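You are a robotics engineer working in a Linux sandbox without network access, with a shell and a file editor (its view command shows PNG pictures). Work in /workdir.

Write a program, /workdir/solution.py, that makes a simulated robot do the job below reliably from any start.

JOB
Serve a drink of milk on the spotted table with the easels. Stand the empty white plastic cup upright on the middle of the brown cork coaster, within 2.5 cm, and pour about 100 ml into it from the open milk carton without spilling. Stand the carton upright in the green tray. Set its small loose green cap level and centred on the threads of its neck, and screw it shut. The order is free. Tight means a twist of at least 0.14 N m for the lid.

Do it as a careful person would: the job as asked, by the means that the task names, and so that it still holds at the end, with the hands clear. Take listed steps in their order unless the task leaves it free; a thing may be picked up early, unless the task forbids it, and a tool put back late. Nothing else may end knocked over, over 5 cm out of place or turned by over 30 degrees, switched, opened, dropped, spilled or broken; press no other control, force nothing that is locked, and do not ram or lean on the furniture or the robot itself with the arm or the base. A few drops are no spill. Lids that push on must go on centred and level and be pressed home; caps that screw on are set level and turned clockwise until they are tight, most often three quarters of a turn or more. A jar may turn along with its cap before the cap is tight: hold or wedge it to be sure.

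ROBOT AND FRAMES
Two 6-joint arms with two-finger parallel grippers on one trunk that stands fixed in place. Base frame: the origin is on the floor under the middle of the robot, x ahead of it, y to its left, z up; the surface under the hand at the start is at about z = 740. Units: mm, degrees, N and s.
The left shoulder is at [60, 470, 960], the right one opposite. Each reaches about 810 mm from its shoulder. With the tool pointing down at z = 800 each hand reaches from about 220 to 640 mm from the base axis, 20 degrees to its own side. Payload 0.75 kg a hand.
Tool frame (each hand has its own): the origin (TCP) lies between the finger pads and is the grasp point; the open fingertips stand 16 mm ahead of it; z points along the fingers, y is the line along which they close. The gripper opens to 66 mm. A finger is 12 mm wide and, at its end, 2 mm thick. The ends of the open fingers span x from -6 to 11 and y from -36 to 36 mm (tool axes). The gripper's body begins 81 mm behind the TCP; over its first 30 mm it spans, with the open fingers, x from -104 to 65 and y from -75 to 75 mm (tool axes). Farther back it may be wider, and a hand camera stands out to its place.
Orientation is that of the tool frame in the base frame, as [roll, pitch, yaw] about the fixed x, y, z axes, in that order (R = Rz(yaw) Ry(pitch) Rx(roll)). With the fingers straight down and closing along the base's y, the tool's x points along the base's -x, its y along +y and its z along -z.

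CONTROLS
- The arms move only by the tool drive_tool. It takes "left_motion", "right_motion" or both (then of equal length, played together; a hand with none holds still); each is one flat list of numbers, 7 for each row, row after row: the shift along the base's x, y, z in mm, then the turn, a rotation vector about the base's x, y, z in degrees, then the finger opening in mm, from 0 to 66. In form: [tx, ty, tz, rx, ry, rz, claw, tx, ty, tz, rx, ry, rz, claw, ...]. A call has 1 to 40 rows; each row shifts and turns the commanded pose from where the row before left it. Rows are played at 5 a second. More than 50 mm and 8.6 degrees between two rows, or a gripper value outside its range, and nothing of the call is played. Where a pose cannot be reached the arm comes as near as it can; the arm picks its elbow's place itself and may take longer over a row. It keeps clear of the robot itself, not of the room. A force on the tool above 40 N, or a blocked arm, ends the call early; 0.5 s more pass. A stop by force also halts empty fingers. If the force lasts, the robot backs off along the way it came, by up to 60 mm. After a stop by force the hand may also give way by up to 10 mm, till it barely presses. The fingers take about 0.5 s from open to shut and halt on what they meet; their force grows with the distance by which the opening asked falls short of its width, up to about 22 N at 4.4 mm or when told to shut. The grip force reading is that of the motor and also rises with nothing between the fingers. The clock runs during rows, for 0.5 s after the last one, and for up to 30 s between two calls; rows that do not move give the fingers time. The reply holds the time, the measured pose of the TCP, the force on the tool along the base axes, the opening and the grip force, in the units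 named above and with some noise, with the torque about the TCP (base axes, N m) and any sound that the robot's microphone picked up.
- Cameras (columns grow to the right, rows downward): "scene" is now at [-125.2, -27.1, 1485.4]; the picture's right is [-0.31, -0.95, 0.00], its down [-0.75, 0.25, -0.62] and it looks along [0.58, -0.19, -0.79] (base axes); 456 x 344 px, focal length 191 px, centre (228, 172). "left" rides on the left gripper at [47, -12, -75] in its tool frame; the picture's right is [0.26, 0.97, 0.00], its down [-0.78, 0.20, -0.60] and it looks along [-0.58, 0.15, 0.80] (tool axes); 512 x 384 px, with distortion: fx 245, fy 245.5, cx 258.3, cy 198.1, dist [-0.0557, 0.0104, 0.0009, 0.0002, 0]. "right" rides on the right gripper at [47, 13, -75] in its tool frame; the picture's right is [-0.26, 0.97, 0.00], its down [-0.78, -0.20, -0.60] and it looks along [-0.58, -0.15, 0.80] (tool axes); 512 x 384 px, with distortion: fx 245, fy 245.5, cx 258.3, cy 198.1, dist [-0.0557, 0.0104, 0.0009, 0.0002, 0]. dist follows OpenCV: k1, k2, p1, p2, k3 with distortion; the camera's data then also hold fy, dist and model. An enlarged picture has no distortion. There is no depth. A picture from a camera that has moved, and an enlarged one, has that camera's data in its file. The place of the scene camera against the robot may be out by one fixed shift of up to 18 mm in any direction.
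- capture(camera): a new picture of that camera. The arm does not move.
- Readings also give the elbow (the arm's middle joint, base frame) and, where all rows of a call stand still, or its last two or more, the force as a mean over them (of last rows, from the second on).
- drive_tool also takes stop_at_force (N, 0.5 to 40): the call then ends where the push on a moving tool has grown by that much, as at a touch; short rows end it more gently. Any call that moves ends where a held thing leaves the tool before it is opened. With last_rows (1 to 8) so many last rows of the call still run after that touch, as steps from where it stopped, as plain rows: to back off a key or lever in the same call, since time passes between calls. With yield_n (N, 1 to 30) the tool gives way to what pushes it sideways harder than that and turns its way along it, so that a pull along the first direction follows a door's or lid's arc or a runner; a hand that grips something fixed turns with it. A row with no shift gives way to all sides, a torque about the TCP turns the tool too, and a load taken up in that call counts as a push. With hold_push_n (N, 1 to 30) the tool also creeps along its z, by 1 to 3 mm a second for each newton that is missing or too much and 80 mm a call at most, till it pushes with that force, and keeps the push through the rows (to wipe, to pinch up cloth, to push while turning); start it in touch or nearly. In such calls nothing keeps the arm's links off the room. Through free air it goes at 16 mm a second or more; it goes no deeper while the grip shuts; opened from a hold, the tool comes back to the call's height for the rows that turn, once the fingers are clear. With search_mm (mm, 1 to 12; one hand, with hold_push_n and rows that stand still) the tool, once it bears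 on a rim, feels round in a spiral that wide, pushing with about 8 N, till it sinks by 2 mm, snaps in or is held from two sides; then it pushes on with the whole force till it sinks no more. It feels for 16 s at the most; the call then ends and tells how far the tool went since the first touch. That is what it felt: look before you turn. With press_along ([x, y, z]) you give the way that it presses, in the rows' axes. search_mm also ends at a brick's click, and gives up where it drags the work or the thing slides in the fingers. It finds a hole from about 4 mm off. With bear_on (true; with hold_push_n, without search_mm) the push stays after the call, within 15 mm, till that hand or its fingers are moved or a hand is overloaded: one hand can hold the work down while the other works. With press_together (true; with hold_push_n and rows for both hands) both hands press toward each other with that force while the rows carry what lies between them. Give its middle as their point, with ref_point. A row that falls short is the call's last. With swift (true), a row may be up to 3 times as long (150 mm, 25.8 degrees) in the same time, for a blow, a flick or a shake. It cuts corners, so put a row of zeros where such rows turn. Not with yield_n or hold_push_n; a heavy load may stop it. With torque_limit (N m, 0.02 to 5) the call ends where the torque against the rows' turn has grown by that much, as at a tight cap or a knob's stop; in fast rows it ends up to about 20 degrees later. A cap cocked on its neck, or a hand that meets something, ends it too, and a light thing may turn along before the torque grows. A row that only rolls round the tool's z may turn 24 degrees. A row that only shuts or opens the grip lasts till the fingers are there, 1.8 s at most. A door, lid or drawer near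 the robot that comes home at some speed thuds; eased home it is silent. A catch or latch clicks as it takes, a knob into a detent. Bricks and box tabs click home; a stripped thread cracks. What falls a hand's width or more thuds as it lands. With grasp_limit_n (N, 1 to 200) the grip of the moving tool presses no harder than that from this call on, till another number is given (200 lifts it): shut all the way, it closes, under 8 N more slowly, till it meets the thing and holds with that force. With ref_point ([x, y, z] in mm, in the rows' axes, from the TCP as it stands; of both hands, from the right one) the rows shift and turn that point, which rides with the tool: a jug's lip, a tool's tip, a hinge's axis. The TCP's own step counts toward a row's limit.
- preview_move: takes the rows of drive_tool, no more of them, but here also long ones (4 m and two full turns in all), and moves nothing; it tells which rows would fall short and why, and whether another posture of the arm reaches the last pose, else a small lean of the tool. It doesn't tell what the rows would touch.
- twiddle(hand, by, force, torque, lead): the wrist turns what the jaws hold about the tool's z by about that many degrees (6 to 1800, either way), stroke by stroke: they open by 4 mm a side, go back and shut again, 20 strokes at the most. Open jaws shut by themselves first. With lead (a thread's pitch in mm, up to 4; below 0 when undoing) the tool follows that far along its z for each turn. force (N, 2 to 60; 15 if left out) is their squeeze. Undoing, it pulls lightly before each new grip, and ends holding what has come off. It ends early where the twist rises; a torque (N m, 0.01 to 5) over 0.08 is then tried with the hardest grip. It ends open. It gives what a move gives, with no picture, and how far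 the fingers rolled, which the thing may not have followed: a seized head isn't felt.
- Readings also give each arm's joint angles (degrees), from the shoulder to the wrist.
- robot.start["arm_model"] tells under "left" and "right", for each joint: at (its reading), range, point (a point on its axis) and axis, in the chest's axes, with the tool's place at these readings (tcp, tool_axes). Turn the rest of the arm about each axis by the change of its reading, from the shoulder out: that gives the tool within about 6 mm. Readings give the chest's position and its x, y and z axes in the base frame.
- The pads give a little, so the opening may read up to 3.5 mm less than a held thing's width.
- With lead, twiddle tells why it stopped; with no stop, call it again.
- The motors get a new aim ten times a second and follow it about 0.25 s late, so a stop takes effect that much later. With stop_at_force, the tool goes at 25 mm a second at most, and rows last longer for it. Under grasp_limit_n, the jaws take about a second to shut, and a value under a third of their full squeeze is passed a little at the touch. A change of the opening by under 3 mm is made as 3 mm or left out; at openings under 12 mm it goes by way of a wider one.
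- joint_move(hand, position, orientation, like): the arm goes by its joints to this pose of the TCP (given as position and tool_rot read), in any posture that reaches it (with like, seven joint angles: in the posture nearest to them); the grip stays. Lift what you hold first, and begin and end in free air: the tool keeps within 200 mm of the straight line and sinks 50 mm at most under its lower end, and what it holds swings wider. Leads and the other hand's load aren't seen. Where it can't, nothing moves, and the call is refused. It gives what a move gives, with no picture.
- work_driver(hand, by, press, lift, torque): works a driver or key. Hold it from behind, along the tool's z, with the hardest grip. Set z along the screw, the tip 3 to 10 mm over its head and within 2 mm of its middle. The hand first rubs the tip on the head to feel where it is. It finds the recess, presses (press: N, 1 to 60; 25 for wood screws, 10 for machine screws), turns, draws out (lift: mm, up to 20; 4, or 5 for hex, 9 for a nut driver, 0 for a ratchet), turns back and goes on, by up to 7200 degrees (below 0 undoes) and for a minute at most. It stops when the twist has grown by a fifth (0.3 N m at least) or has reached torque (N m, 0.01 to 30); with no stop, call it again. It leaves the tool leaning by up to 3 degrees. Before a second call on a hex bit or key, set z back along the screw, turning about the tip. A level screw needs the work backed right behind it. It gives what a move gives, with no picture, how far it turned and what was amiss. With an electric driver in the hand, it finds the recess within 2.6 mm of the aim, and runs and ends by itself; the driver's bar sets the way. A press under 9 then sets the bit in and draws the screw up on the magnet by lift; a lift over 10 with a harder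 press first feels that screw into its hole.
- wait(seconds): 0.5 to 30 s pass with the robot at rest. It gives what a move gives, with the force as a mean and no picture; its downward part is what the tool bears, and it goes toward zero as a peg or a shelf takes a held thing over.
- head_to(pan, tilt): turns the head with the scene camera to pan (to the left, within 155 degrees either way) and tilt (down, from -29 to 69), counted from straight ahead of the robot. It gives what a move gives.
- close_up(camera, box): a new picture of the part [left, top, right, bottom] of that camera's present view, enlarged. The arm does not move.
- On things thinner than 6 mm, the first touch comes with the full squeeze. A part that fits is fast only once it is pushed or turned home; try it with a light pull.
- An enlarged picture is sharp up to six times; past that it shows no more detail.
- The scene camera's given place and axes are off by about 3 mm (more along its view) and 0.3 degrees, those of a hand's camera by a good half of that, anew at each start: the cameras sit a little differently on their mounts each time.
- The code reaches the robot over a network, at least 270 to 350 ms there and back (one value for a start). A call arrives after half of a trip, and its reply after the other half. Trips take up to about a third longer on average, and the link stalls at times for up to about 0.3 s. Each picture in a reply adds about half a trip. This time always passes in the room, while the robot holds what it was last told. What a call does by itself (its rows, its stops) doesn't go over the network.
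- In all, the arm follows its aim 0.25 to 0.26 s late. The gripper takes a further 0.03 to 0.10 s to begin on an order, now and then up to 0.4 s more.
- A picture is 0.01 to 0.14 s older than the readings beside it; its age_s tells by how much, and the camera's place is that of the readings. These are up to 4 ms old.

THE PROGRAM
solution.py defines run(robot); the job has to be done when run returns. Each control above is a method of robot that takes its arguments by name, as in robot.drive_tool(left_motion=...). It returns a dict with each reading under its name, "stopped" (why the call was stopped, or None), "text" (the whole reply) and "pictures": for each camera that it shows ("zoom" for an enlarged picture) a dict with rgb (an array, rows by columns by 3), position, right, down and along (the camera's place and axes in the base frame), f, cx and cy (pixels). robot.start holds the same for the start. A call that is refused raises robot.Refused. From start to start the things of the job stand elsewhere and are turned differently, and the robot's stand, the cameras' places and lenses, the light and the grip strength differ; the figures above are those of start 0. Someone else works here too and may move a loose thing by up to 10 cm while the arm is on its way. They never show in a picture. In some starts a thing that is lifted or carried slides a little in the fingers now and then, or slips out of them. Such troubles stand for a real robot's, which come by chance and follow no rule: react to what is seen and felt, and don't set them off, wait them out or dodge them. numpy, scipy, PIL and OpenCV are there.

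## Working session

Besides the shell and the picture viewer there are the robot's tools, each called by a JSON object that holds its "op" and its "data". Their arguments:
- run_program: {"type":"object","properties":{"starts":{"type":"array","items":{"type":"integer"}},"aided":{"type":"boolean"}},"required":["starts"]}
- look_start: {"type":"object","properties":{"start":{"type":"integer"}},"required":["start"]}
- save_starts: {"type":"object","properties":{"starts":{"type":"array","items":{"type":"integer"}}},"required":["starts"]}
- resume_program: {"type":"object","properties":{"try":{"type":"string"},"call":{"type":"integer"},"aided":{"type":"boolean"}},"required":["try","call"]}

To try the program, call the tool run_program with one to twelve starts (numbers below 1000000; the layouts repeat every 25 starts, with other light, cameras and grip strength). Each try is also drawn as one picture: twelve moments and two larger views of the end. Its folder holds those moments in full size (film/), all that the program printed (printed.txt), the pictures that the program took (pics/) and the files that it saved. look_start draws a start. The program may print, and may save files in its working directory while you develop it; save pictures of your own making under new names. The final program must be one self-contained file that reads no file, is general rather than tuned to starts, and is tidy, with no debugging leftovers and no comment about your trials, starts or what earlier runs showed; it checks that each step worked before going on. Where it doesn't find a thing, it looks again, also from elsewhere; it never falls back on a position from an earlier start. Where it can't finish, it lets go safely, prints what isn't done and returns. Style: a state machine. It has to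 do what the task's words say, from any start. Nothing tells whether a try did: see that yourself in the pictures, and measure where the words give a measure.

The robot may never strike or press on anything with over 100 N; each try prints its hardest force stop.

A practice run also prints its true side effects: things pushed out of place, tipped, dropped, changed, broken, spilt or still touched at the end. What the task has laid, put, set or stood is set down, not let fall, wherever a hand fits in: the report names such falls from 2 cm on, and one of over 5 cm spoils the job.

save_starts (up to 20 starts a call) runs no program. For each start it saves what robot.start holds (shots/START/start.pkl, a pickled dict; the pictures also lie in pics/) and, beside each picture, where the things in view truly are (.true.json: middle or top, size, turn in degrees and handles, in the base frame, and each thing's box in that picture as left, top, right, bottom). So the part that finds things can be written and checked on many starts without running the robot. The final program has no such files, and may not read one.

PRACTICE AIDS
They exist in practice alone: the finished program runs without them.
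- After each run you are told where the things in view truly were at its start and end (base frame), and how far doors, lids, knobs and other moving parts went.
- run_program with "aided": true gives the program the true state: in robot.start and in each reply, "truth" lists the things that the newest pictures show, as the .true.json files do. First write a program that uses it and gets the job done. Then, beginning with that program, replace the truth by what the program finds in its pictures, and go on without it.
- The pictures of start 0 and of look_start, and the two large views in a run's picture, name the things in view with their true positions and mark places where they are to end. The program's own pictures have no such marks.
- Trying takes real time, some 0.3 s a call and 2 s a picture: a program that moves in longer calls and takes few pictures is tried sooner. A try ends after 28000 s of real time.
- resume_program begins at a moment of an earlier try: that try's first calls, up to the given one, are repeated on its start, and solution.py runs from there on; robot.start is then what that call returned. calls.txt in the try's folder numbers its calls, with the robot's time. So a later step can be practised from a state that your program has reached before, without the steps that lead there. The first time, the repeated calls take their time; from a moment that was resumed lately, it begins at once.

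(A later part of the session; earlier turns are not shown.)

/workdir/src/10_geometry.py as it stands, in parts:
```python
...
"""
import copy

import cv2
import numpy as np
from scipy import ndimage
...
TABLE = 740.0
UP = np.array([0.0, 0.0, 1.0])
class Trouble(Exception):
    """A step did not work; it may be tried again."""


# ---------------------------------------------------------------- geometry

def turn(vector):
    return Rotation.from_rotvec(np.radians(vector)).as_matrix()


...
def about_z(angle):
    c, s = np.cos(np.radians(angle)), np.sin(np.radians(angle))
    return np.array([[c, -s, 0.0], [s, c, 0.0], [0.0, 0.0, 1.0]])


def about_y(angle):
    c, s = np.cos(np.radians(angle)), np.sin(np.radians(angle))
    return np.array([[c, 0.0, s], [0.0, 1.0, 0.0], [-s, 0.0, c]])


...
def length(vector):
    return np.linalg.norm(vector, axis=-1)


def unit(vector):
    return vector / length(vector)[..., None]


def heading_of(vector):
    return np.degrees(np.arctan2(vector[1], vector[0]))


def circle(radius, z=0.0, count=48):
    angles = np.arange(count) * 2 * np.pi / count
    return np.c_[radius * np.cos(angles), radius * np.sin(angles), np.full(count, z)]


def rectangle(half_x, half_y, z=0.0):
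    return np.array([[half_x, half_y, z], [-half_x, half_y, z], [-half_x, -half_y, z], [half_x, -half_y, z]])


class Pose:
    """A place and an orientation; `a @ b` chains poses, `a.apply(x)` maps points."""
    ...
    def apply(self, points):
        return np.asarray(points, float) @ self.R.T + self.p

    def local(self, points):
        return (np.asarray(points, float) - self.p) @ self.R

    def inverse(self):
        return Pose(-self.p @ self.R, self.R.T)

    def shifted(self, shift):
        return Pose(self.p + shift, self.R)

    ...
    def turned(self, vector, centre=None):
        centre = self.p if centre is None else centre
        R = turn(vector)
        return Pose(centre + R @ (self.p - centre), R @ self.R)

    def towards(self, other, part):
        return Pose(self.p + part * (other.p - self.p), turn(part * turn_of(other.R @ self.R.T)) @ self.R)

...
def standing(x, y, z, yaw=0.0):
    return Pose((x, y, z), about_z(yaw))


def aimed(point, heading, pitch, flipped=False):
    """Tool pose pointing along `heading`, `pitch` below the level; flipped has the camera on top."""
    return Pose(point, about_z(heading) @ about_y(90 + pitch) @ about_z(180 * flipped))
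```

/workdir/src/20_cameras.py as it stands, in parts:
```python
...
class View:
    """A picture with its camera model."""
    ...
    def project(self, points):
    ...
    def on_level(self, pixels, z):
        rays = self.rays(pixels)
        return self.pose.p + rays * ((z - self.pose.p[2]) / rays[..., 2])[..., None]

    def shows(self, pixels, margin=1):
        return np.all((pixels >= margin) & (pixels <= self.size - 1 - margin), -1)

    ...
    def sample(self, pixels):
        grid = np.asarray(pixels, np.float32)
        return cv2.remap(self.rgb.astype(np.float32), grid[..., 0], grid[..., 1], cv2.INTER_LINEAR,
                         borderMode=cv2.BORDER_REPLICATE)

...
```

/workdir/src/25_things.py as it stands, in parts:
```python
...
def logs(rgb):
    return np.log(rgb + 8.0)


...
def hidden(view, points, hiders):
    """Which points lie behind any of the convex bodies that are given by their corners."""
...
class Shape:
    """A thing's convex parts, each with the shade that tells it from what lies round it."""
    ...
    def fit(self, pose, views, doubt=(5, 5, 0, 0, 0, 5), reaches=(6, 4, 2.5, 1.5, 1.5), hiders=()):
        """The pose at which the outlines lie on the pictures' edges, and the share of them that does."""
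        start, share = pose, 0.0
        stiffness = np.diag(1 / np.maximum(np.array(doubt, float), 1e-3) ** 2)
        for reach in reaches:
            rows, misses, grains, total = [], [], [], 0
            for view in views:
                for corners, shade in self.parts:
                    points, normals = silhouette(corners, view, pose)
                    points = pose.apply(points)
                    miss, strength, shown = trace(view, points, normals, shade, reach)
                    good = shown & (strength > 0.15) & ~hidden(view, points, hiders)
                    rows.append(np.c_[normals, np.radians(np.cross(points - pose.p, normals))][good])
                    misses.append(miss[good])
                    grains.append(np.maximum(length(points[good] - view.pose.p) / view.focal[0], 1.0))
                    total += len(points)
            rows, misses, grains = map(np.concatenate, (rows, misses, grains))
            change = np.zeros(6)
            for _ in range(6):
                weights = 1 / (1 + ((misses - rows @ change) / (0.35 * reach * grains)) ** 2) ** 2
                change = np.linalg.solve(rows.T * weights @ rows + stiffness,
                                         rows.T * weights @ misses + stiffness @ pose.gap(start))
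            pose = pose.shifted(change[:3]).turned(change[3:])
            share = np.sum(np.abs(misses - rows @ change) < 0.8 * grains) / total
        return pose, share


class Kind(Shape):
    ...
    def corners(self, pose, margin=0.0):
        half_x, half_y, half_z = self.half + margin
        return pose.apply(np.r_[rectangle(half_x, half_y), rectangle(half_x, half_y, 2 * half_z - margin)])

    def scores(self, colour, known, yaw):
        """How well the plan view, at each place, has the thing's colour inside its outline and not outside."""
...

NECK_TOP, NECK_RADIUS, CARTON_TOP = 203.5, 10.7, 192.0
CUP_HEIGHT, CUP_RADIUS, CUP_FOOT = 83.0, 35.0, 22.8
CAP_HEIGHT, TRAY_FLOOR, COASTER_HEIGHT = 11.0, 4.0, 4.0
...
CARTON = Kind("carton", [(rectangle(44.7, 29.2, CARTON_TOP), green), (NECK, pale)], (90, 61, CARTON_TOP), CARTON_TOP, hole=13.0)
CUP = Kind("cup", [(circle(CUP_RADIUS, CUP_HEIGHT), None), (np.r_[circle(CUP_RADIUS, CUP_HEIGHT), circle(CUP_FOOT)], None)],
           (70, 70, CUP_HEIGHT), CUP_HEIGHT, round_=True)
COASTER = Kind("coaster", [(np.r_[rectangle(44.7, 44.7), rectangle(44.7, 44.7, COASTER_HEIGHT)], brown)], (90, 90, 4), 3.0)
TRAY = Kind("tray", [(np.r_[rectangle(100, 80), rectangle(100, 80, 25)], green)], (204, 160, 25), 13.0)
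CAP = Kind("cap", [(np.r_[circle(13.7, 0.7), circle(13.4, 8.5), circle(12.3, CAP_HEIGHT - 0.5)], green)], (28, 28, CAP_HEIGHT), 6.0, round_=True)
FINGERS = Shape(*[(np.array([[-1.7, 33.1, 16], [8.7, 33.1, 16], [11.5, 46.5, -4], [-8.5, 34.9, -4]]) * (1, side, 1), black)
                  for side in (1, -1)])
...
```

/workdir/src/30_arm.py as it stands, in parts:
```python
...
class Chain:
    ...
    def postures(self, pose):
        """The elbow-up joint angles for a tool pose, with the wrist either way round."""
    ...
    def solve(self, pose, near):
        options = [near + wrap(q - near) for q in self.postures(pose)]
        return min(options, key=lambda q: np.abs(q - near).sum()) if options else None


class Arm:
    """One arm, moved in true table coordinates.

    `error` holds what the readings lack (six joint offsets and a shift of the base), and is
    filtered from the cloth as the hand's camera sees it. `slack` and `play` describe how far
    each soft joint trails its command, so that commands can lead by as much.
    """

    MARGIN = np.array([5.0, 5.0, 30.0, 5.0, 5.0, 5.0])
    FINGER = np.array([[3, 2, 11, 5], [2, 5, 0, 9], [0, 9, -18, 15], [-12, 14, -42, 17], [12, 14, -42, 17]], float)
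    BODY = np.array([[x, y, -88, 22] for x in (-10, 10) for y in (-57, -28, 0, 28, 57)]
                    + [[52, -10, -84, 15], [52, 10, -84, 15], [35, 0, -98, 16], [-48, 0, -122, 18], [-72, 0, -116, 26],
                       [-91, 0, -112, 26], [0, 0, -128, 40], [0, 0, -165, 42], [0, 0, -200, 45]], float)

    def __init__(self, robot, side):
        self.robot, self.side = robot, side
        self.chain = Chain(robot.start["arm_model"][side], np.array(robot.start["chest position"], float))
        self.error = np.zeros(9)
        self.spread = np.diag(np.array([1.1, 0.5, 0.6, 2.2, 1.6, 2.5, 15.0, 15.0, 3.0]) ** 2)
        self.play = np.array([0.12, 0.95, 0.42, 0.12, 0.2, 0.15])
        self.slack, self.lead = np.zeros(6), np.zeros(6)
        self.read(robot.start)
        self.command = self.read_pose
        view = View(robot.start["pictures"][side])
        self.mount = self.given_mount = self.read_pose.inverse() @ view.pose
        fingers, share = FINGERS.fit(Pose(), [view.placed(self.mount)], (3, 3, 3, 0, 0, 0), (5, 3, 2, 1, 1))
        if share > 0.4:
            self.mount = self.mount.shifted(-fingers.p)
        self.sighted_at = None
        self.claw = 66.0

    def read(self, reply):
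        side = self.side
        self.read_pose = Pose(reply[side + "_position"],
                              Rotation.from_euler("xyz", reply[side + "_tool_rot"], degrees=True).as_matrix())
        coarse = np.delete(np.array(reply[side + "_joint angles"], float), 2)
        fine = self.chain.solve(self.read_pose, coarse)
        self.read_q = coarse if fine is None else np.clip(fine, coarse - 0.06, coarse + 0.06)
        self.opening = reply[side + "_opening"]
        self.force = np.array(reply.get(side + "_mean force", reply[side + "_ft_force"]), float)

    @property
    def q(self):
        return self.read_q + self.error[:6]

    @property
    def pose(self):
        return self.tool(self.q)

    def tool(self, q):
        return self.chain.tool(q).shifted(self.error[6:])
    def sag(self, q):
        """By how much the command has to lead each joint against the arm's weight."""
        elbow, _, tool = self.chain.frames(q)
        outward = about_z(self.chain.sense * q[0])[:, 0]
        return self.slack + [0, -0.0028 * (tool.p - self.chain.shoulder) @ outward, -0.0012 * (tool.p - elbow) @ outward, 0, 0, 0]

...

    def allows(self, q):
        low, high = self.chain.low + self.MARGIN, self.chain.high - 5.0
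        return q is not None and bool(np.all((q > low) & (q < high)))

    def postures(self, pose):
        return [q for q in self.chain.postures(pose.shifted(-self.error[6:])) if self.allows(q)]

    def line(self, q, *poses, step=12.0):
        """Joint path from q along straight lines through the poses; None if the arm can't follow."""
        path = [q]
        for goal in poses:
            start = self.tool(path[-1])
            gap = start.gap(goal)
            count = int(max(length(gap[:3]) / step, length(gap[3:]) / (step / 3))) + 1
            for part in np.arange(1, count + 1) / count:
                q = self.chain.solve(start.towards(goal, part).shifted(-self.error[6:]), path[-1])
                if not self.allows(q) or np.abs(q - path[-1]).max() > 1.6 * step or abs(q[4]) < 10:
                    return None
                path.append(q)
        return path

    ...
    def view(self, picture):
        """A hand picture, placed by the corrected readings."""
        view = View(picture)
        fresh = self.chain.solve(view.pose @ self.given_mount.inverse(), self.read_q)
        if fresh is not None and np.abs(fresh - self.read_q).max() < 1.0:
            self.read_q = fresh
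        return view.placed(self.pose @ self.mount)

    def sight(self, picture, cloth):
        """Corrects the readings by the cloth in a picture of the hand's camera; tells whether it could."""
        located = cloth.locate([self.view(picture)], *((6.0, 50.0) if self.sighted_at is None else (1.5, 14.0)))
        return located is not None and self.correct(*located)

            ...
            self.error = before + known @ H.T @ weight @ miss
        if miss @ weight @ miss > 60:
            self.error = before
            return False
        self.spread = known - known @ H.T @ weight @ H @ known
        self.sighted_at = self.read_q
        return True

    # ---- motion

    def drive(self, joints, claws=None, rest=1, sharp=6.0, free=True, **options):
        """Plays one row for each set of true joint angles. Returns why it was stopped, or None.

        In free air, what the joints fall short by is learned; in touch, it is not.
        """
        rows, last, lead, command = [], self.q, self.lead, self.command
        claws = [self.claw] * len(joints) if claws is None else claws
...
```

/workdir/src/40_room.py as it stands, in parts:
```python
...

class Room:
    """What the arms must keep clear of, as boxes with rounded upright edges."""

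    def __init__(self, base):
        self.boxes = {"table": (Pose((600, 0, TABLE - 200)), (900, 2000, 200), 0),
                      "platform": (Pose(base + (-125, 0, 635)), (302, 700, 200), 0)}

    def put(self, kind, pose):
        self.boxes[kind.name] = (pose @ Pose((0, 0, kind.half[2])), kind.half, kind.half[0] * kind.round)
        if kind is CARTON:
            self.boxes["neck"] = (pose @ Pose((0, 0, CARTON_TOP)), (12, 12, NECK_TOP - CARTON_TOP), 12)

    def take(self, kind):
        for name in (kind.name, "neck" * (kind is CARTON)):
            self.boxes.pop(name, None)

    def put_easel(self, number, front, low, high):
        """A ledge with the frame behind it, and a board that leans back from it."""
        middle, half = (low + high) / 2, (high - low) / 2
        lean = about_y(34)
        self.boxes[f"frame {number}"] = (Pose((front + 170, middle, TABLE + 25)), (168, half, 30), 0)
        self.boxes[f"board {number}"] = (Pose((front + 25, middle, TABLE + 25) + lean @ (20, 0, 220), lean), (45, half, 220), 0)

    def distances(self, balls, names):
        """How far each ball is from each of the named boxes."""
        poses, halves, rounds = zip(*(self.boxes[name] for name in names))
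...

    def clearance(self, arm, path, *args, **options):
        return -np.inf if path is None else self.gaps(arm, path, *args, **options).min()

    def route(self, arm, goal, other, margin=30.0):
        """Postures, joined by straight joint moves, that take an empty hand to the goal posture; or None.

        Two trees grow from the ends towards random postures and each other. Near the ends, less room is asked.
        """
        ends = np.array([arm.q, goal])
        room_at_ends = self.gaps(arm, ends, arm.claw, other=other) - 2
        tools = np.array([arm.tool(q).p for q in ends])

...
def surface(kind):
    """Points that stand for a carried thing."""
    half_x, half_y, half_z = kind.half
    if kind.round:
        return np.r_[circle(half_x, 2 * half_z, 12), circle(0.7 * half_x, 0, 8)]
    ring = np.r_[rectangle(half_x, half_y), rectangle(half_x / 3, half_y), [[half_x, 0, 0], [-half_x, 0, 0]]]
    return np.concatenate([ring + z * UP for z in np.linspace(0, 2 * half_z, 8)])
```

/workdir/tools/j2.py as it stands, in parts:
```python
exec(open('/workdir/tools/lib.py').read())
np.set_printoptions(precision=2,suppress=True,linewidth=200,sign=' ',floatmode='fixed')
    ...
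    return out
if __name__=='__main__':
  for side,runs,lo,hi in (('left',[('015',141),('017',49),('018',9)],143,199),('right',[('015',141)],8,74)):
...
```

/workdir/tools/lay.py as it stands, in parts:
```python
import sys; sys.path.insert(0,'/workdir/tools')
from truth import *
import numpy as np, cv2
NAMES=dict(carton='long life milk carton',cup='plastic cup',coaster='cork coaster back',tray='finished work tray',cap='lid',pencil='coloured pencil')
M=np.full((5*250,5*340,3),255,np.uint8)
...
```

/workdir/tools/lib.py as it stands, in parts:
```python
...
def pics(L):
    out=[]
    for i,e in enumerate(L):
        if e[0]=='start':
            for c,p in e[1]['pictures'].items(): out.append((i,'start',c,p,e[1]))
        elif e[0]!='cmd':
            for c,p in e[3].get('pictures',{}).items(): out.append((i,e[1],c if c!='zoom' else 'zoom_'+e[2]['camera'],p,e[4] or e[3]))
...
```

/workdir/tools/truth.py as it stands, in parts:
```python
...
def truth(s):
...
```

View /workdir/view/a.png

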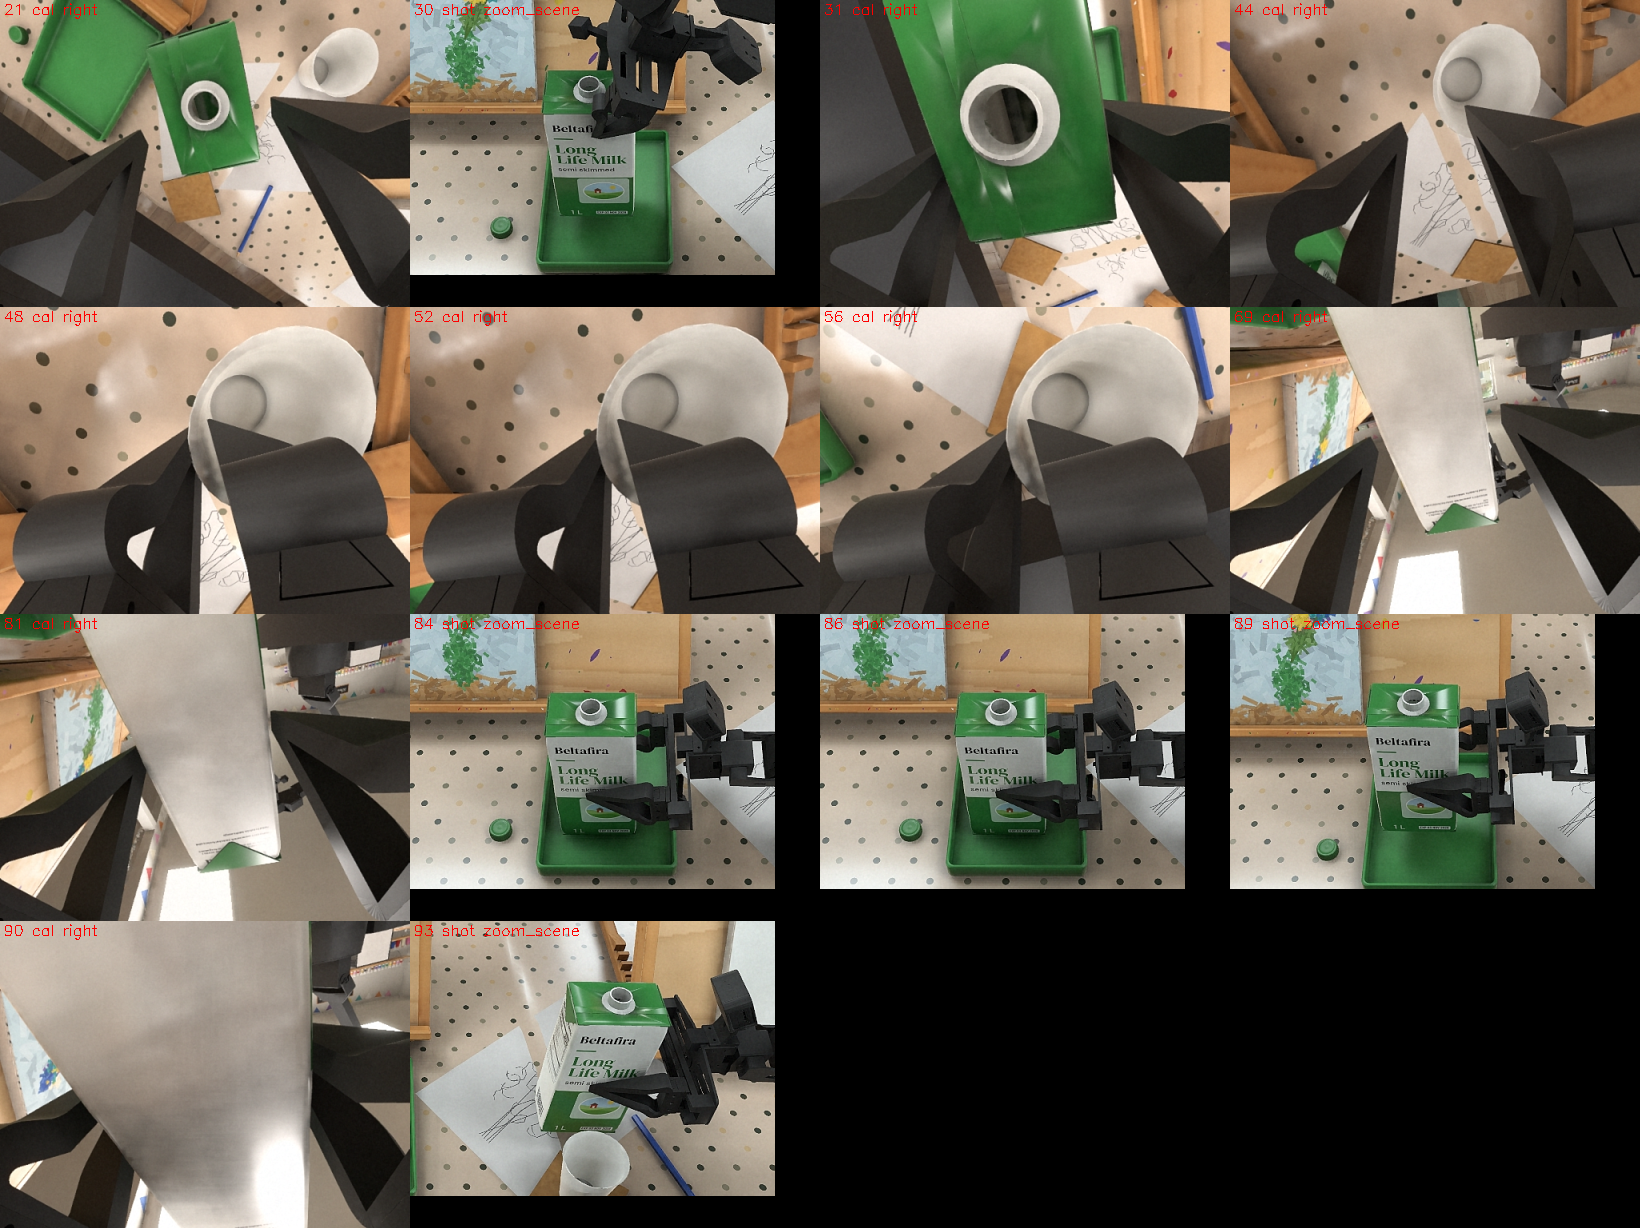

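```bash
cd /workdir && git add -A src exp tools/*.py tools/*.sh >/dev/null 2>&1; git -c user.name=a -c user.email=a@b commit -qm "experiments" ; python - <<'E'
import re
p='src/10_geometry.py'; s=open(p).read()
s=s.replace("import copy\n","import copy\nfrom collections import Counter, namedtuple\nfrom itertools import product\n")
s=s.replace('''    @property
    def yaw(self):''','''    def at_height(self, z):
        return Pose((*self.p[:2], z), self.R)

    def upright(self):
        """The same place, with the z axis stood up by the shortest turn."""
        axis = np.cross(self.R[:, 2], UP)
        return self.turned(axis * self.tilt / max(length(axis), 1e-9))

    @property
    def yaw(self):''')
open(p,'w').write(s)

p='src/25_things.py'; s=open(p).read()
s=s.replace('''        """The pose at which the outlines lie on the pictures' edges, and the share of them that does."""
        start, share = pose, 0.0
        stiffness = np.diag(1 / np.maximum(np.array(doubt, float), 1e-3) ** 2)
        for reach in reaches:
            rows, misses, grains, total = [], [], [], 0''','''        """The pose at which the outlines lie on the pictures' edges, and the share of them that does.

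        `doubt` tells how far the given pose may be out, along and about its own axes.
        """
        start, share = pose, 0.0
        axes = np.kron(np.eye(2), pose.R)
        stiffness = axes @ np.diag(1 / np.maximum(np.array(doubt, float), 1e-3) ** 2) @ axes.T
        for reach in reaches:
            rows, misses, grains, total, visible = [], [], [], 0, 0''')
s=s.replace('''                    good = shown & (strength > 0.15) & ~hidden(view, points, hiders)
''','''                    shown &= ~hidden(view, points, hiders)
                    good = shown & (strength > 0.15)
''')
s=s.replace('''                    total += len(points)
''','''                    total, visible = total + len(points), visible + shown.sum()
''')
s=s.replace("< 0.8 * grains) / total","< 0.8 * grains) / max(visible, 0.7 * total)")
s=s.replace('''        half_x, half_y, half_z = self.half + margin
        return pose.apply(''','''        half_x, half_y, half_z = self.half + margin
        if self.round:
            return pose.apply(np.r_[circle(half_x, 2 * half_z - margin, 16), circle(0.7 * half_x, 0, 16)])
        return pose.apply(''')
s=s.replace('''FINGERS = Shape(''','''CARTON_BODY = Shape((np.r_[rectangle(44.7, 29.5, 5), rectangle(44.7, 29.5, CARTON_TOP)], None))
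FINGERS = Shape(''')
open(p,'w').write(s)

p='src/30_arm.py'; s=open(p).read()
s=s.replace("self.play = np.array([0.12, 0.95, 0.42, 0.12, 0.2, 0.15])\n        ","")
s=s.replace('''    MARGIN = np''','''    PLAY = np.array([0.2, 1.05, 0.5, 0.2, 0.25, 0.2])
    MARGIN = np''')
s=s.replace("`slack` and `play` describe","`slack` and `PLAY` describe")
s=s.replace('''        self.claw = 66.0

''','''        self.claw = 66.0
        self.load = None

''')
s=s.replace('''        self.force = np.array(reply.get(side + "_mean force", reply[side + "_ft_force"]), float)
''','''        self.twist = -np.dot(reply[side + "_ft_torque"], self.read_pose.R[:, 2])
        self.time = reply["t"]
''')
s=s.replace('''    def allows(self, q):
        low, high = self.chain.low + self.MARGIN, self.chain.high - 5.0
        return q is not None and bool(np.all((q > low) & (q < high)))
''','''    def ease(self, path):
        """How many degrees the postures stay from the joints' limits and from a straight wrist."""
        path = np.atleast_2d(path)
        return min((path - self.chain.low - self.MARGIN).min(), (self.chain.high - 5 - path).min(), abs(path[:, 4]).min() - 8)
''')
s=s.replace("if self.allows(q)]","if self.ease(q) > 0]")
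s=s.replace("if not self.allows(q) or np.abs(q - path[-1]).max() > 1.6 * step or abs(q[4]) < 10:","if q is None or self.ease(q) < -3 or np.abs(q - path[-1]).max() > 1.6 * step:")
s=s[:s.index("    # ---- motion")]+'''    def align(self, shift):
        """Corrects the readings by a shift that a known thing shows."""
        self.error = self.error + np.r_[np.zeros(6), shift]
        self.spread[6:, 6:] += np.outer(shift, shift)

    # ---- motion

    def play_rows(self, rows, **options):
        reply = self.robot.drive_tool(**{self.side + "_motion": [float(x) for row in rows for x in row]}, **options)
        return self.take_reply(reply)

    def take_reply(self, reply):
        """After a stop, the robot's own aim is where the tool stands."""
        self.read(reply)
        if reply["stopped"]:
            self.command, self.lead = self.read_pose, np.zeros(6)
            raise Stopped(reply["stopped"])

    def drive(self, joints, sharp=6.0, free=True, **options):
        """Plays one row for each set of true joint angles, leading each joint through its friction.

        In free air the lead is dropped at the end, lest the joints creep on, and what they fall short by is learned.
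        """
        aims, last, lead = [], self.q, self.lead
        for q in joints:
            lead = np.clip(lead + sharp * (q - last), -self.PLAY, self.PLAY)
            aims.append(q - self.error[:6] + self.sag(q) + lead)
            last = q
        aims += [aims[-1]] * 2 + [aims[-1] - lead] * free
        poses = [self.command] + [self.chain.tool(aim) for aim in aims]
        self.play_rows([[*a.gap(b), self.claw] for a, b in zip(poses, poses[1:])], **options)
        self.command, self.lead = poses[-1], lead * (not free)
        if free:
            short = (last - self.q) * (np.abs(lead) > 0.9 * self.PLAY)
            self.slack = np.clip(self.slack + short - 0.5 * np.clip(short, -0.5, 0.5), -3, 3)

    def jump(self, q):
        """Goes by the joints to a posture in free air."""
        aim = q - self.error[:6] + self.sag(q)
        pose = self.chain.tool(aim)
        self.take_reply(self.robot.joint_move(
            hand=self.side, position=pose.p.tolist(), like=np.insert(aim, 2, 0.0).tolist(),
            orientation=Rotation.from_matrix(pose.R).as_euler("xyz", degrees=True).tolist()))
        self.command, self.lead = pose, np.zeros(6)

    def follow(self, path, speed=1.0, **options):
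        """Follows a joint path, starting and ending gently. Speed 1 is about 150 mm/s."""
        path = np.array([self.q, *path[1:]])
        poses = [self.tool(q) for q in path]
        gaps = np.array([a.gap(b) for a, b in zip(poses, poses[1:])])
        cost = np.max([length(gaps[:, :3]) / 30, length(gaps[:, 3:]) / 6, np.abs(np.diff(path, axis=0)).max(1) / 9], 0)
        along = np.r_[0, np.cumsum(cost / speed + 1e-6)]
        legs = np.linspace(0, along[-1], int(along[-1] / 30) + 2)
        for start, end in zip(legs, legs[1:]):
            count = int(end - start + min(5, 3 * np.sqrt(end - start))) + 1
            pace = np.minimum(np.minimum(np.arange(count), np.arange(count)[::-1]) + 1, 5)
            times = start + (end - start) * np.cumsum(pace) / pace.sum()
            self.drive(np.transpose([np.interp(times, along, joint) for joint in path.T]), **options)

    def go(self, *poses, speed=1.0, within=None, **options):
        """Takes the tool along straight lines through the poses."""
        path = self.line(self.q, *poses)
        if path is None:
            raise Trouble("the arm can't follow that way")
        self.follow(path, speed, **options)
        if within:
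            self.settle(poses[-1], within)

    def settle(self, goal, within, tries=6):
        """Nudges the joints through their friction until the tool stands at the goal."""
        for attempt in range(tries):
            gap = self.pose.gap(goal)
            q = self.chain.solve(goal.shifted(-self.error[6:]), self.q)
            if q is None or max(length(gap[:3]), length(gap[3:])) < within * (1 + 0.1 * attempt):
                return
            self.drive([np.where(np.abs(q - self.q) > (0.06, 0.06, 0.08, 0.15, 0.15, 0.4), q, self.q)], sharp=1e3)

    def relax(self):
        """Takes the command back to where the tool stands, so that it neither bears nor presses."""
        self.lead, self.slack = np.zeros(6), np.zeros(6)
        self.drive([self.q], free=False)

    def lower(self, distance, beyond):
        """Goes down until the hand or its load bears on something; tells whether it does."""
        start = self.pose
        for depth in distance + beyond * np.arange(1, 4):
            self.go(start.shifted(-depth * UP), speed=0.25, free=False)
            if depth - (start.p[2] - self.pose.p[2]) > 0.6 * beyond:
                return True
        return False

    def roll(self, angle, **options):
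        """Turns the tool about its own axis, and nothing else."""
        count = int(abs(angle) / 8) + 1
        step = self.command.R[:, 2] * angle / count
        self.play_rows([[0, 0, 0, *step, self.claw]] * count + [[0] * 6 + [self.claw]] * 2, **options)
        self.command = self.command.turned(count * step)

    def grip(self, opening, force=200):
        self.claw = opening
        self.play_rows([[0] * 6 + [opening]] * 3, grasp_limit_n=force)
'''
open(p,'w').write(s)

p='src/10_geometry.py'; s=open(p).read()
s=s.replace('''it may be tried again."""
''','''it may be tried again."""


class Stopped(Trouble):
    """The robot ended a move early."""
''')
open(p,'w').write(s)

p='src/40_room.py'; s=open(p).read()
a=s.index("    def put(self"); b=s.index("    def put_easel")
s=s[:a]+'''    def put(self, kind, pose):
        if kind is TRAY:
            for x, y in ((1, 0), (-1, 0), (0, 1), (0, -1)):
                self.boxes[f"tray {x} {y}"] = (pose @ Pose((98 * x, 78 * y, 12.5)), (2 if x else 100, 2 if y else 80, 12.5), 0)
        elif kind is not COASTER:
            self.boxes[kind.name] = (pose @ Pose((0, 0, kind.half[2])), kind.half, kind.half[0] * kind.round)
        if kind is CARTON:
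            self.boxes["neck"] = (pose @ Pose((0, 0, CARTON_TOP)), (12, 12, NECK_TOP - CARTON_TOP), 12)

    def changed(self, kind, pose=None):
        """A copy of the room with one thing elsewhere, or gone."""
        room = copy.copy(self)
        room.boxes = {name: box for name, box in self.boxes.items() if name not in (kind.name, "neck" * (kind is CARTON))}
        if pose is not None:
            room.put(kind, pose)
        return room

'''+s[b:]
a=s.index("    def clearance("); b=s.index("    def route(")
s=s[:a]+'''    def merit(self, arm, path, *args, **options):
        """How much room a path leaves, to things and to the arm's limits; the scale is mm."""
        if path is None:
            return -np.inf
        return min(self.gaps(arm, path, *args, **options).min(), 2 * arm.ease(path), AMPLE)

'''+s[b:]
s=s.replace('''class Room:''','''AMPLE, GOOD, LEAST = 25.0, 14.0, 2.0


class Room:''').lstrip('\n')
open(p,'w').write('\n\n'+s)
E
cat > src/50_plan.py <<'E'


# ---------------------------------------------------------------- planning

class Grasp:
    """A way to hold a thing: the tool's pose and the way out in the thing's frame, and what the fingers do."""

    def __init__(self, kind, tool, way, opening, force, widths, penalty=0.0):
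        self.kind, self.tool, self.way = kind, tool, np.array(way, float)
        self.opening, self.force, self.widths, self.penalty = opening, force, widths, penalty
        self.before = tool.shifted(way)

    def holds(self, opening):
        return self.widths[0] < opening < self.widths[1]


def rim_grasp(side, pitch, flipped):
    tool = Pose((0, side * 33.2, 71), turn([-side * 8.4, 0, 0]) @ aimed((0, 0, 0), 0, pitch, flipped).R)
    return Grasp(CUP, tool, -55 * tool.R[:, 2], 32, 8, (0.8, 12), 0.2 * (80 - pitch) + 2 * (not flipped))


TOP_GRASPS = [Grasp(CARTON, aimed((0, 0, 165), 0, pitch, flipped), (0, 0, 65), 66, 200, (54, 63.5), penalty)
              for pitch, flipped, penalty in ((72, True, 0), (88, True, 1), (88, False, 2), (55, True, 2), (38, True, 5))]
SIDE_GRASPS = [Grasp(CARTON, aimed((-7, 0, 97), 0, pitch), (-62, 0, 15), 66, 200, (54, 63.5), 0.1 * pitch) for pitch in (5, 17, 29)]
RIM_GRASPS = [rim_grasp(*choice) for choice in product((1, -1), (80, 62), (True, False))]
CAP_GRASPS = [Grasp(CAP, aimed((0, 0, 17.5), 0, 90), (0, 0, 40), 44, 15, (22, 30))]

Pick = namedtuple("Pick", "merit arm grasp pose before at")
Carry = namedtuple("Carry", "merit poses end")
Pour = namedtuple("Pour", "merit heading sense")


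def best_of(options, enough=GOOD):
    """The first option that is good enough, else the best that will do at all, else None."""
    best = None
    for option in options:
        if option is not None and option[0] > (best[0] if best else LEAST):
            best = option
            if option[0] >= enough:
                break
    return best


def plan_picks(room, arms, pose, grasps):
    """All ways to take a thing where it stands, the best first. `pose` in each is turned to suit the grasp."""
    kind, picks = grasps[0].kind, []
    for arm, grasp, yaw in product(arms, grasps, range(0, 360, 20 if kind.round else 180)):
        thing = pose @ Pose(R=about_z(yaw))
        for q in arm.postures(thing @ grasp.before):
            path = arm.line(q, thing @ grasp.tool, step=24)
            merit = room.merit(arm, path, grasp.opening, near=(kind.name, "neck", "table"))
            if merit > LEAST:
                picks.append(Pick(merit, arm, grasp, thing, q, path[-1]))
    return sorted(picks, key=lambda pick: pick.grasp.penalty - pick.merit - 0.03 * pick.arm.ease(pick.at))


def plan_carry(room, arm, q, kind, hold, goal):
    """The lowest clear way for a held thing to a goal pose, kept upright; `hold` is the tool in the thing's frame."""
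    start, load = (arm.tool(q) @ hold.inverse()).upright(), hold.local(surface(kind))
    across = np.cross(UP, goal.p - start.p)
    across /= max(length(across), 1e-9)

    def ways():
        for height in (22, 45, 72, 108):
            high, over = (pose.at_height(max(pose.p[2], TABLE + height)) for pose in (start, goal))
            rise = arm.line(q, high @ hold, step=24)
            for bend in (0, 60, -60, 130, -130) if rise else ():
                middle = high.towards(over, 0.5).shifted(bend * across)
                way = arm.line(rise[-1], middle @ hold, over @ hold, step=24)
                fall = way and arm.line(way[-1], goal @ hold, step=24)
                if fall:
                    merit = min(room.merit(arm, way, 60, load), room.merit(arm, rise + fall, 60, near=("table",)))
                    yield Carry(merit, [high, middle, over], fall[-1])
                elif way:
                    return

    return best_of(ways(), GOOD + 3)


def tray_spots(tray):
    """Poses for the carton that leave room to the tray's walls."""
    for yaw, x, y in product(range(-15, 121, 15), (0, -25, 25), (0, -20, 20, -40, 40)):
        spot = standing(*(tray.p[:2] + (x, y)), TABLE + TRAY_FLOOR, yaw)
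        if np.all(np.abs(tray.local(CARTON.corners(spot))[:, :2]) < (85, 65)):
            yield spot


def spout(cup, pour, tilt):
    """The carton's pose at a tilt: its lip comes in over the cup as its body clears the rim and the table."""
    sin, cos = np.sin(np.radians(max(tilt, 1))), np.cos(np.radians(max(tilt, 1)))
    back = 8 + 1.15 * max(0, 60 - tilt)
    over_rim = 12 * cos + 21 * sin + max(0, CUP_RADIUS - back + 21 * cos - 12 * sin) * cos / sin + 11
    over_table = NECK_TOP * cos + 21 * sin + np.interp(tilt, (40, 75), (48, 15)) - 87
    frame = about_z(pour.heading)
    lip = cup.p + (CUP_HEIGHT + max(over_rim, over_table)) * UP - pour.sense * back * frame[:, 1]
    R = frame @ turn([-pour.sense * tilt, 0, 0])
    return Pose(lip - R @ (0, pour.sense * LIP_RADIUS, NECK_TOP), R)


TILTS = (0, 20, 40, 60, 72, 84, 96, 106)


def plan_pours(room, arm, hold, cup, scene):
    """All ways to tilt the carton over the cup with the milk's level in view, the best first."""
    load, pours = hold.local(surface(CARTON)), []
    wall = far_wall(cup, scene.pose.p, np.array([35.0, 52.0])).reshape(-1, 3)
    for heading, sense in product(range(-45, 151, 15), (1, -1)):
        pour = Pour(0, heading, sense)
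        poses = [spout(cup, pour, tilt) for tilt in TILTS]
        for q in arm.postures(poses[0] @ hold):
            path = arm.line(q, *[pose @ hold for pose in poses[1:]], step=24)
            merit = room.merit(arm, path, 60, load, near=("cup",))
            if merit > LEAST:
                blocked = np.any([hidden(scene, wall, [CARTON.corners(pose, 4)]) for pose in poses[-3:]], 0)
                for balls in (arm.balls(q, 60) for q in (path[-1], path[-5])):
                    off = np.cross(balls[:, None, :3] - scene.pose.p, unit(wall - scene.pose.p))
                    blocked |= np.any(length(off) < balls[:, 3:] + 3, 0)
                pours.append((pour._replace(merit=min(merit, AMPLE - 45 * blocked.mean())), q))
    return sorted((option for option in pours if option[0].merit > LEAST), key=lambda option: -option[0].merit)


def plan_way_to_pour(room, arm, q, hold, cup, pours):
    """The best of the pours that the carton can be carried to from posture q: merit, pour and carry."""
    def ways():
        for pour, first in [option for option in pours if option[1][4] * q[4] > 0][:8]:
            carry = plan_carry(room, arm, q, CARTON, hold, spout(cup, pour, 0))
            if carry and np.abs(carry.end - first).max() < 5:
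                yield min(pour.merit, carry.merit), pour, carry

    return best_of(ways())


def plan_serving(room, arm, spots, cup, scene):
    """Side picks of the carton at any of the spots that lead to a pour, as (merit, pick); the likeliest first."""
    empty = room.changed(CARTON)
    pours = {grasp: plan_pours(empty, arm, grasp.tool, cup, scene) for grasp in SIDE_GRASPS}
    picks = [pick for spot in spots for pick in plan_picks(room.changed(CARTON, spot), [arm], spot, SIDE_GRASPS) if pours[pick.grasp]]
    picks.sort(key=lambda pick: pick.grasp.penalty - min(pick.merit, pours[pick.grasp][0][0].merit) - 0.03 * arm.ease(pick.at))
    for pick in picks:
        way = plan_way_to_pour(empty, arm, pick.at, pick.grasp.tool, cup, pours[pick.grasp])
        if way:
            yield min(pick.merit, way[0]), pick


def plan_move(room, picks, goals):
    """The best pick and the goal to which it carries a thing, as (merit, pick, goal), or None."""
    def ways():
        for pick in picks:
            empty = room.changed(pick.grasp.kind)
            for goal in goals(pick):
                if pick.arm.postures(goal @ pick.grasp.before):
                    carry = plan_carry(empty, pick.arm, pick.at, pick.grasp.kind, pick.grasp.tool, goal)
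                    if carry:
                        out = pick.arm.line(carry.end, goal @ pick.grasp.before, step=24)
                        yield min(pick.merit, carry.merit, empty.merit(pick.arm, out, near=("table",))), pick, goal

    return best_of(ways())
E
cat > src/45_milk.py <<'E'


# ---------------------------------------------------------------- the milk in the cup

def wall_radius(height):
    return 22.0 + 12.0 * height / CUP_HEIGHT


def volume_at(level):
    """Millilitres that fill the cup to a height above its foot."""
    floor = 2.0
    low, high = wall_radius(floor), wall_radius(level)
    return np.pi / 3000 * max(level - floor, 0) * (low ** 2 + low * high + high ** 2)


def far_wall(cup, eye, heights):
    """Points on the part of the inner wall that faces the eye, in rows of equal height."""
    angles = np.radians(heading_of(cup.p - eye) + np.linspace(-40, 40, 41))
    radii = wall_radius(heights)[:, None]
    return cup.p + np.stack([radii * np.cos(angles), radii * np.sin(angles), heights[:, None] + 0 * angles], -1)


class Gauge:
    """Reads the milk's level on the cup's far wall, against a picture of the empty cup."""

    HEIGHTS = np.arange(76, 2, -0.5)

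    def __init__(self, cup, view):
        self.empty = self.unroll(cup, view, ())[0]

    def unroll(self, cup, view, hiders):
        """The wall's brightness by height and angle, and where it is in sight."""
        eye = view.pose.p
        wall = far_wall(cup, eye, self.HEIGHTS)
        pixels = view.project(wall)
        at_rim = view.on_level(pixels, cup.p[2] + CUP_HEIGHT)
        colour = view.sample(pixels)
        seen = (length((at_rim - cup.p)[..., :2]) < CUP_RADIUS - 2.5) & ~hidden(view, wall, hiders) & (colour.max(-1) > 35)
        return cv2.GaussianBlur(logs(colour).mean(-1), (0, 0), 1.5), seen

    def read(self, cup, view, hiders):
        """Millilitres in the cup; 0 while no level shows."""
        light, seen = self.unroll(cup, view, hiders)
        change = light - self.empty
        rise = np.ma.masked_array(change[6:] - change[:-6], ~(seen[6:] & seen[:-6]))
        edge = np.where(rise.count(1) >= 10, np.ma.median(rise, 1).filled(0), 0)
        row = np.argmax(edge)
        return volume_at(self.HEIGHTS[row + 3]) if edge[row] > 0.07 else 0.0
E
sed -i 's/^NECK_TOP, NECK_RADIUS, CARTON_TOP = 203.5, 10.7, 192.0/CARTON_TOP, NECK_TOP, NECK_RADIUS, LIP_RADIUS = 192.0, 203.5, 10.7, 9.25/' src/25_things.py
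cat > tools/pl.py <<'E'
exec(open('/workdir/tools/lib.py').read())
sys.path.insert(0,'/workdir/tools'); from truth import truth,start
NAMES=dict(carton='long life milk carton',cup='plastic cup',coaster='cork coaster back',tray='finished work tray',cap='lid')
class Rb: pass
L0=load('015'); SC=View([p for p in pics(L0) if p[2]=='scene'][1][3])
def setup(s):
    r=Rb(); r.start=start(s); T=truth(s); L,R=Arm(r,'left'),Arm(r,'right'); room=Room(np.zeros(3)); at={}
    for k in (CARTON,CUP,TRAY,COASTER,CAP):
        t=T[NAMES[k.name]]; at[k]=standing(*t['centre'][:2],740,t['yaw']); room.put(k,at[k])
    d=at[CAP].p[:2]-[300,170]; room.put_easel(0,455+d[0],-60+d[1],420+d[1]); room.put_easel(1,425+d[0],-810+d[1],-330+d[1])
    return L,R,room,at
def ds(p): return f'{p.arm.side[0]} g{[G.index(p.grasp) for G in (TOP_GRASPS,SIDE_GRASPS,RIM_GRASPS,CAP_GRASPS) if p.grasp in G][0]} y{p.pose.yaw:.0f} m{p.merit:.0f}'
if __name__=='__main__':
  for s in map(int,sys.argv[1:]) if len(sys.argv)>1 else range(25):
    L,R,room,at=setup(s); t0=time.time(); cup=at[COASTER].at_height(744); after=room.changed(CUP,cup)
    goals=lambda p:[standing(*cup.p,p.pose.yaw+a) for a in (0,-30,30,-60,60)]
    m=plan_move(room,plan_picks(room,[R,L],at[CUP],RIM_GRASPS)[:12],goals); t1=time.time()
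    d=best_of(plan_serving(after,R,[at[CARTON]],cup,SC)); t2=time.time()
    P=[plan_pours(after.changed(CARTON),R,g.tool,cup,SC) for g in SIDE_GRASPS]
    sv=best_of(plan_serving(after,R,tray_spots(at[TRAY]),cup,SC)); t3=time.time()
    mv=sv and plan_move(room,plan_picks(room,[R,L],at[CARTON],TOP_GRASPS),lambda p:[sv[1].pose,sv[1].pose@Pose(R=about_z(180))]); t4=time.time()
    print(s,'cup',m and (round(m[0]),ds(m[1])),'direct',d and round(d[0]),'pours',[p and (len(p),round(p[0][0][0]),*p[0][0][1:]) for p in P],'serve',sv and (round(sv[0]),ds(sv[1]),(sv[1].pose.p-at[TRAY].p)[:2]),'stage',mv and (round(mv[0]),ds(mv[1])),np.round(np.diff([t0,t1,t2,t3,t4])),flush=True)
E
(python tools/pl.py $(seq 0 12) > /tmp/a1 2>&1 & python tools/pl.py $(seq 13 24) > /tmp/a2 2>&1; wait); cat /tmp/a1 /tmp/a2
```

```text
0 cup (11, 'r g1 y-23 m16') direct 14 pours [(4, 23, 90, 1), (5, 18, 105, 1), (3, 12, 120, 1)] serve (21, 'r g0 y90 m22', array([ 0., 20.])) stage (20, 'r g0 y-128 m25') [10.  1.  3.  0.]
1 cup (22, 'r g0 y106 m25') direct 8 pours [(1, 4, -15, -1), (2, 8, -30, -1), []] serve (8, 'r g1 y60 m21', array([  0., -20.])) stage (20, 'l g0 y-125 m25') [ 0.  1. 11.  0.]
2 cup (22, 'r g0 y130 m25') direct None pours [(4, 15, 90, 1), (4, 24, 105, 1), (5, 13, 120, 1)] serve (20, 'r g1 y60 m21', array([  0., -20.])) stage (20, 'l g0 y-14 m23') [1. 1. 3. 0.]
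3 cup (18, 'r g4 y-25 m25') direct None pours [[], [], []] serve None stage None [0. 1. 3. 0.]
4 cup (18, 'r g4 y-83 m25') direct None pours [[], (3, 14, -15, -1), []] serve (14, 'r g1 y60 m18', array([  0., -20.])) stage (20, 'l g0 y-115 m25') [1. 1. 9. 0.]
5 cup (18, 'r g0 y-151 m25') direct None pours [[], (2, 7, 90, 1), (2, 11, 120, 1)] serve (11, 'r g2 y90 m11', array([ 25., -20.])) stage (20, 'r g0 y-176 m25') [ 0.  1. 11.  0.]
6 cup (22, 'r g4 y-69 m25') direct None pours [[], [], []] serve None stage None [1. 1. 2. 0.]
7 cup (22, 'r g0 y121 m25') direct None pours [[], [], (2, 12, 90, 1)] serve (11, 'r g2 y45 m11', array([0., 0.])) stage (18, 'r g0 y36 m25') [0. 1. 8. 0.]
8 cup (19, 'r g0 y85 m25') direct None pours [(2, 9, 30, 1), (4, 22, 90, 1), (5, 13, 90, 1)] serve (21, 'r g1 y60 m21', array([  0., -20.])) stage None [0. 1. 3. 0.]
9 cup (22, 'r g0 y89 m25') direct 15 pours [(5, 20, 0, 1), (3, 15, 0, 1), []] serve (15, 'r g0 y60 m15', array([  0., -20.])) stage (20, 'l g3 y-123 m20') [0. 1. 3. 0.]
10 cup (21, 'r g4 y-38 m25') direct None pours [[], (1, 7, -30, -1), []] serve (7, 'r g1 y60 m21', array([  0., -20.])) stage (20, 'l g0 y-81 m25') [0. 1. 4. 0.]
11 cup (19, 'r g4 y-28 m25') direct None pours [[], [], []] serve None stage None [0. 1. 3. 0.]
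12 cup (14, 'r g3 y51 m19') direct 4 pours [(4, 5, 15, 1), (5, 15, 0, 1), (2, 4, 105, 1)] serve (6, 'r g1 y45 m6', array([  0., -20.])) stage (14, 'l g4 y-98 m14') [8. 3. 6. 0.]
13 cup (8, 'r g1 y-8 m8') direct None pours [(2, 8, 90, 1), (3, 18, 75, 1), (3, 13, 90, 1)] serve (18, 'r g1 y60 m21', array([  0., -20.])) stage None [9. 1. 3. 0.]
14 cup (17, 'r g0 y176 m25') direct None pours [[], [], []] serve None stage None [1. 1. 2. 0.]
15 cup (18, 'r g0 y68 m22') direct None pours [(5, 17, 0, 1), [], []] serve None stage None [0. 1. 2. 0.]
16 cup (20, 'r g0 y76 m25') direct 11 pours [(3, 14, 15, 1), (6, 17, 15, 1), (4, 13, 105, 1)] serve (6, 'r g2 y75 m6', array([  0., -20.])) stage (19, 'l g0 y23 m19') [0. 3. 6. 0.]
17 cup (22, 'r g2 y69 m25') direct None pours [[], [], []] serve None stage None [0. 1. 2. 0.]
18 cup (20, 'r g0 y65 m20') direct 11 pours [[], (2, 12, 90, 1), (3, 13, 90, 1)] serve (12, 'r g1 y60 m21', array([  0., -20.])) stage None [ 0.  1. 19.  0.]
19 cup (22, 'r g4 y-21 m25') direct None pours [[], [], []] serve None stage None [0. 1. 3. 0.]
20 cup (14, 'r g0 y155 m25') direct None pours [[], [], []] serve None stage None [1. 1. 3. 0.]
21 cup (23, 'r g4 y-48 m25') direct None pours [[], (1, 10, 90, 1), (3, 11, 120, 1)] serve (11, 'r g2 y90 m11', array([-25., -20.])) stage (20, 'r g0 y-171 m25') [ 0.  1. 12.  0.]
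22 cup (22, 'r g4 y-106 m25') direct None pours [[], [], []] serve None stage None [0. 1. 2. 0.]
23 cup (20, 'r g5 y-81 m25') direct 11 pours [[], (2, 6, 90, 1), (3, 13, 120, 1)] serve (11, 'r g2 y90 m11', array([-25.,   0.])) stage None [ 0.  2. 19.  0.]
24 cup (8, 'r g5 y-114 m11') direct None pours [[], [], []] serve None stage None [9. 1. 3. 0.]bash: git: command not found
```

```bash
cd /workdir && cat > tools/pl2.py <<'E'
__name__='x'; exec(open('/workdir/tools/pl.py').read())
def spout2(cup,phi,psi,tilt):
    # pours towards heading phi; psi: the carton's own direction that goes down
    R=about_z(phi)@about_y(tilt)@about_z(-psi); d=about_z(psi)[:,0]
    pose=Pose(cup.p+CUP_HEIGHT*UP-8*about_z(phi)[:,0]-R@(LIP_RADIUS*d+NECK_TOP*UP),R)
    pts=pose.apply(DENSE)-cup.p; near=length(pts[:,:2])<CUP_RADIUS+10
    return pose.shifted(UP*max(CUP_HEIGHT+11-pts[near,2].min(),25-pts[:,2].min()))
ring=np.concatenate([np.linspace(a,b,10) for a,b in zip(rectangle(45,30.5),np.roll(rectangle(45,30.5),1,0))])
DENSE=np.concatenate([ring+z*UP for z in np.r_[0,np.linspace(120,192,10)]])
for s in map(int,sys.argv[1:]):
    L,R,room,at=setup(s); cup=at[COASTER].at_height(744); room=room.changed(CUP,cup).changed(CARTON); wall=far_wall(cup,SC.pose.p,np.array([35.,52])).reshape(-1,3)
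    for arm in (R,L):
      out=[]
      for psi in (-90,-60,-30,0,30,60,90):
        row=[]
        for phi in range(0,360,20):
            best=-99; poses=[spout2(cup,phi,psi,t) for t in (60,75,92,110)]
            for g in SIDE_GRASPS[:2]:
                hold=g.tool; load=hold.local(surface(CARTON))
                for q in arm.postures(poses[0]@hold):
                    path=arm.line(q,*[p@hold for p in poses[1:]],step=24); m=room.merit(arm,path,60,load,near=('cup',))
                    if m>0:
                        blocked=np.any([hidden(SC,wall,[CARTON.corners(p,4)]) for p in poses[1:]],0)
                        for balls in (arm.balls(q,60) for q in (path[-1],path[-5])):
                            blocked|=np.any(length(np.cross(balls[:,None,:3]-SC.pose.p,unit(wall-SC.pose.p)))<balls[:,3:]+3,0)
                        m=min(m,25-45*blocked.mean())
                    best=max(best,m)
            if best>=14: row.append(f'{phi}')
        out.append(f'{psi}:'+','.join(row))
      print(s,arm.side[0],' '.join(out),flush=True)
E
(python tools/pl2.py 0 1 3 6 11 12 > /tmp/a1 2>&1 & python tools/pl2.py 14 15 17 20 22 24 > /tmp/a2 2>&1; wait); cat /tmp/a1 /tmp/a2
```

```text
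0 r -90: -60:160,180,200 -30:100,120,140,160,180,200,240 0:100,120,180,200 30:120,140,180,200,220 60:140,160,180,200,220 90:180,200
0 l -90: -60: -30: 0: 30: 60: 90:
1 r -90: -60: -30:80,260 0:100 30:60,80,200 60: 90:
1 l -90:220 -60: -30: 0: 30: 60: 90:
3 r -90: -60: -30:80,100,220,260 0:80,180 30:60,80,180,200 60: 90:
3 l -90: -60: -30: 0: 30: 60: 90:
6 r -90: -60: -30:60,80,100,200,220,240,260 0:80 30:60,220,240 60: 90:
6 l -90: -60: -30: 0: 30: 60: 90:
11 r -90: -60: -30:60,80,100,220,240,260 0:80 30:60,240 60: 90:
11 l -90: -60: -30: 0: 30: 60: 90:
12 r -90: -60: -30: 0:100 30:80,100,180 60: 90:100
12 l -90:200,220 -60: -30:220,240 0: 30: 60: 90:
14 r -90: -60: -30:80,100,220,240 0:80 30:80,220 60: 90:
14 l -90: -60: -30: 0: 30: 60: 90:
15 r -90: -60: -30:280 0:80 30:60,80 60: 90:80
15 l -90: -60: -30: 0: 30: 60: 90:
17 r -90: -60: -30:80,100,260 0:180 30:80,200 60: 90:
17 l -90:200 -60: -30:220 0: 30: 60: 90:
20 r -90: -60: -30:60,220 0: 30:40,60 60: 90:
20 l -90: -60: -30: 0: 30: 60: 90:
22 r -90: -60: -30: 0:180 30:60,200 60: 90:
22 l -90: -60: -30: 0: 30: 60: 90:
24 r -90: -60: -30:80,180,220,240 0:180,200 30:80,220,240 60: 90:
24 l -90: -60: -30: 0: 30: 60: 90:
```

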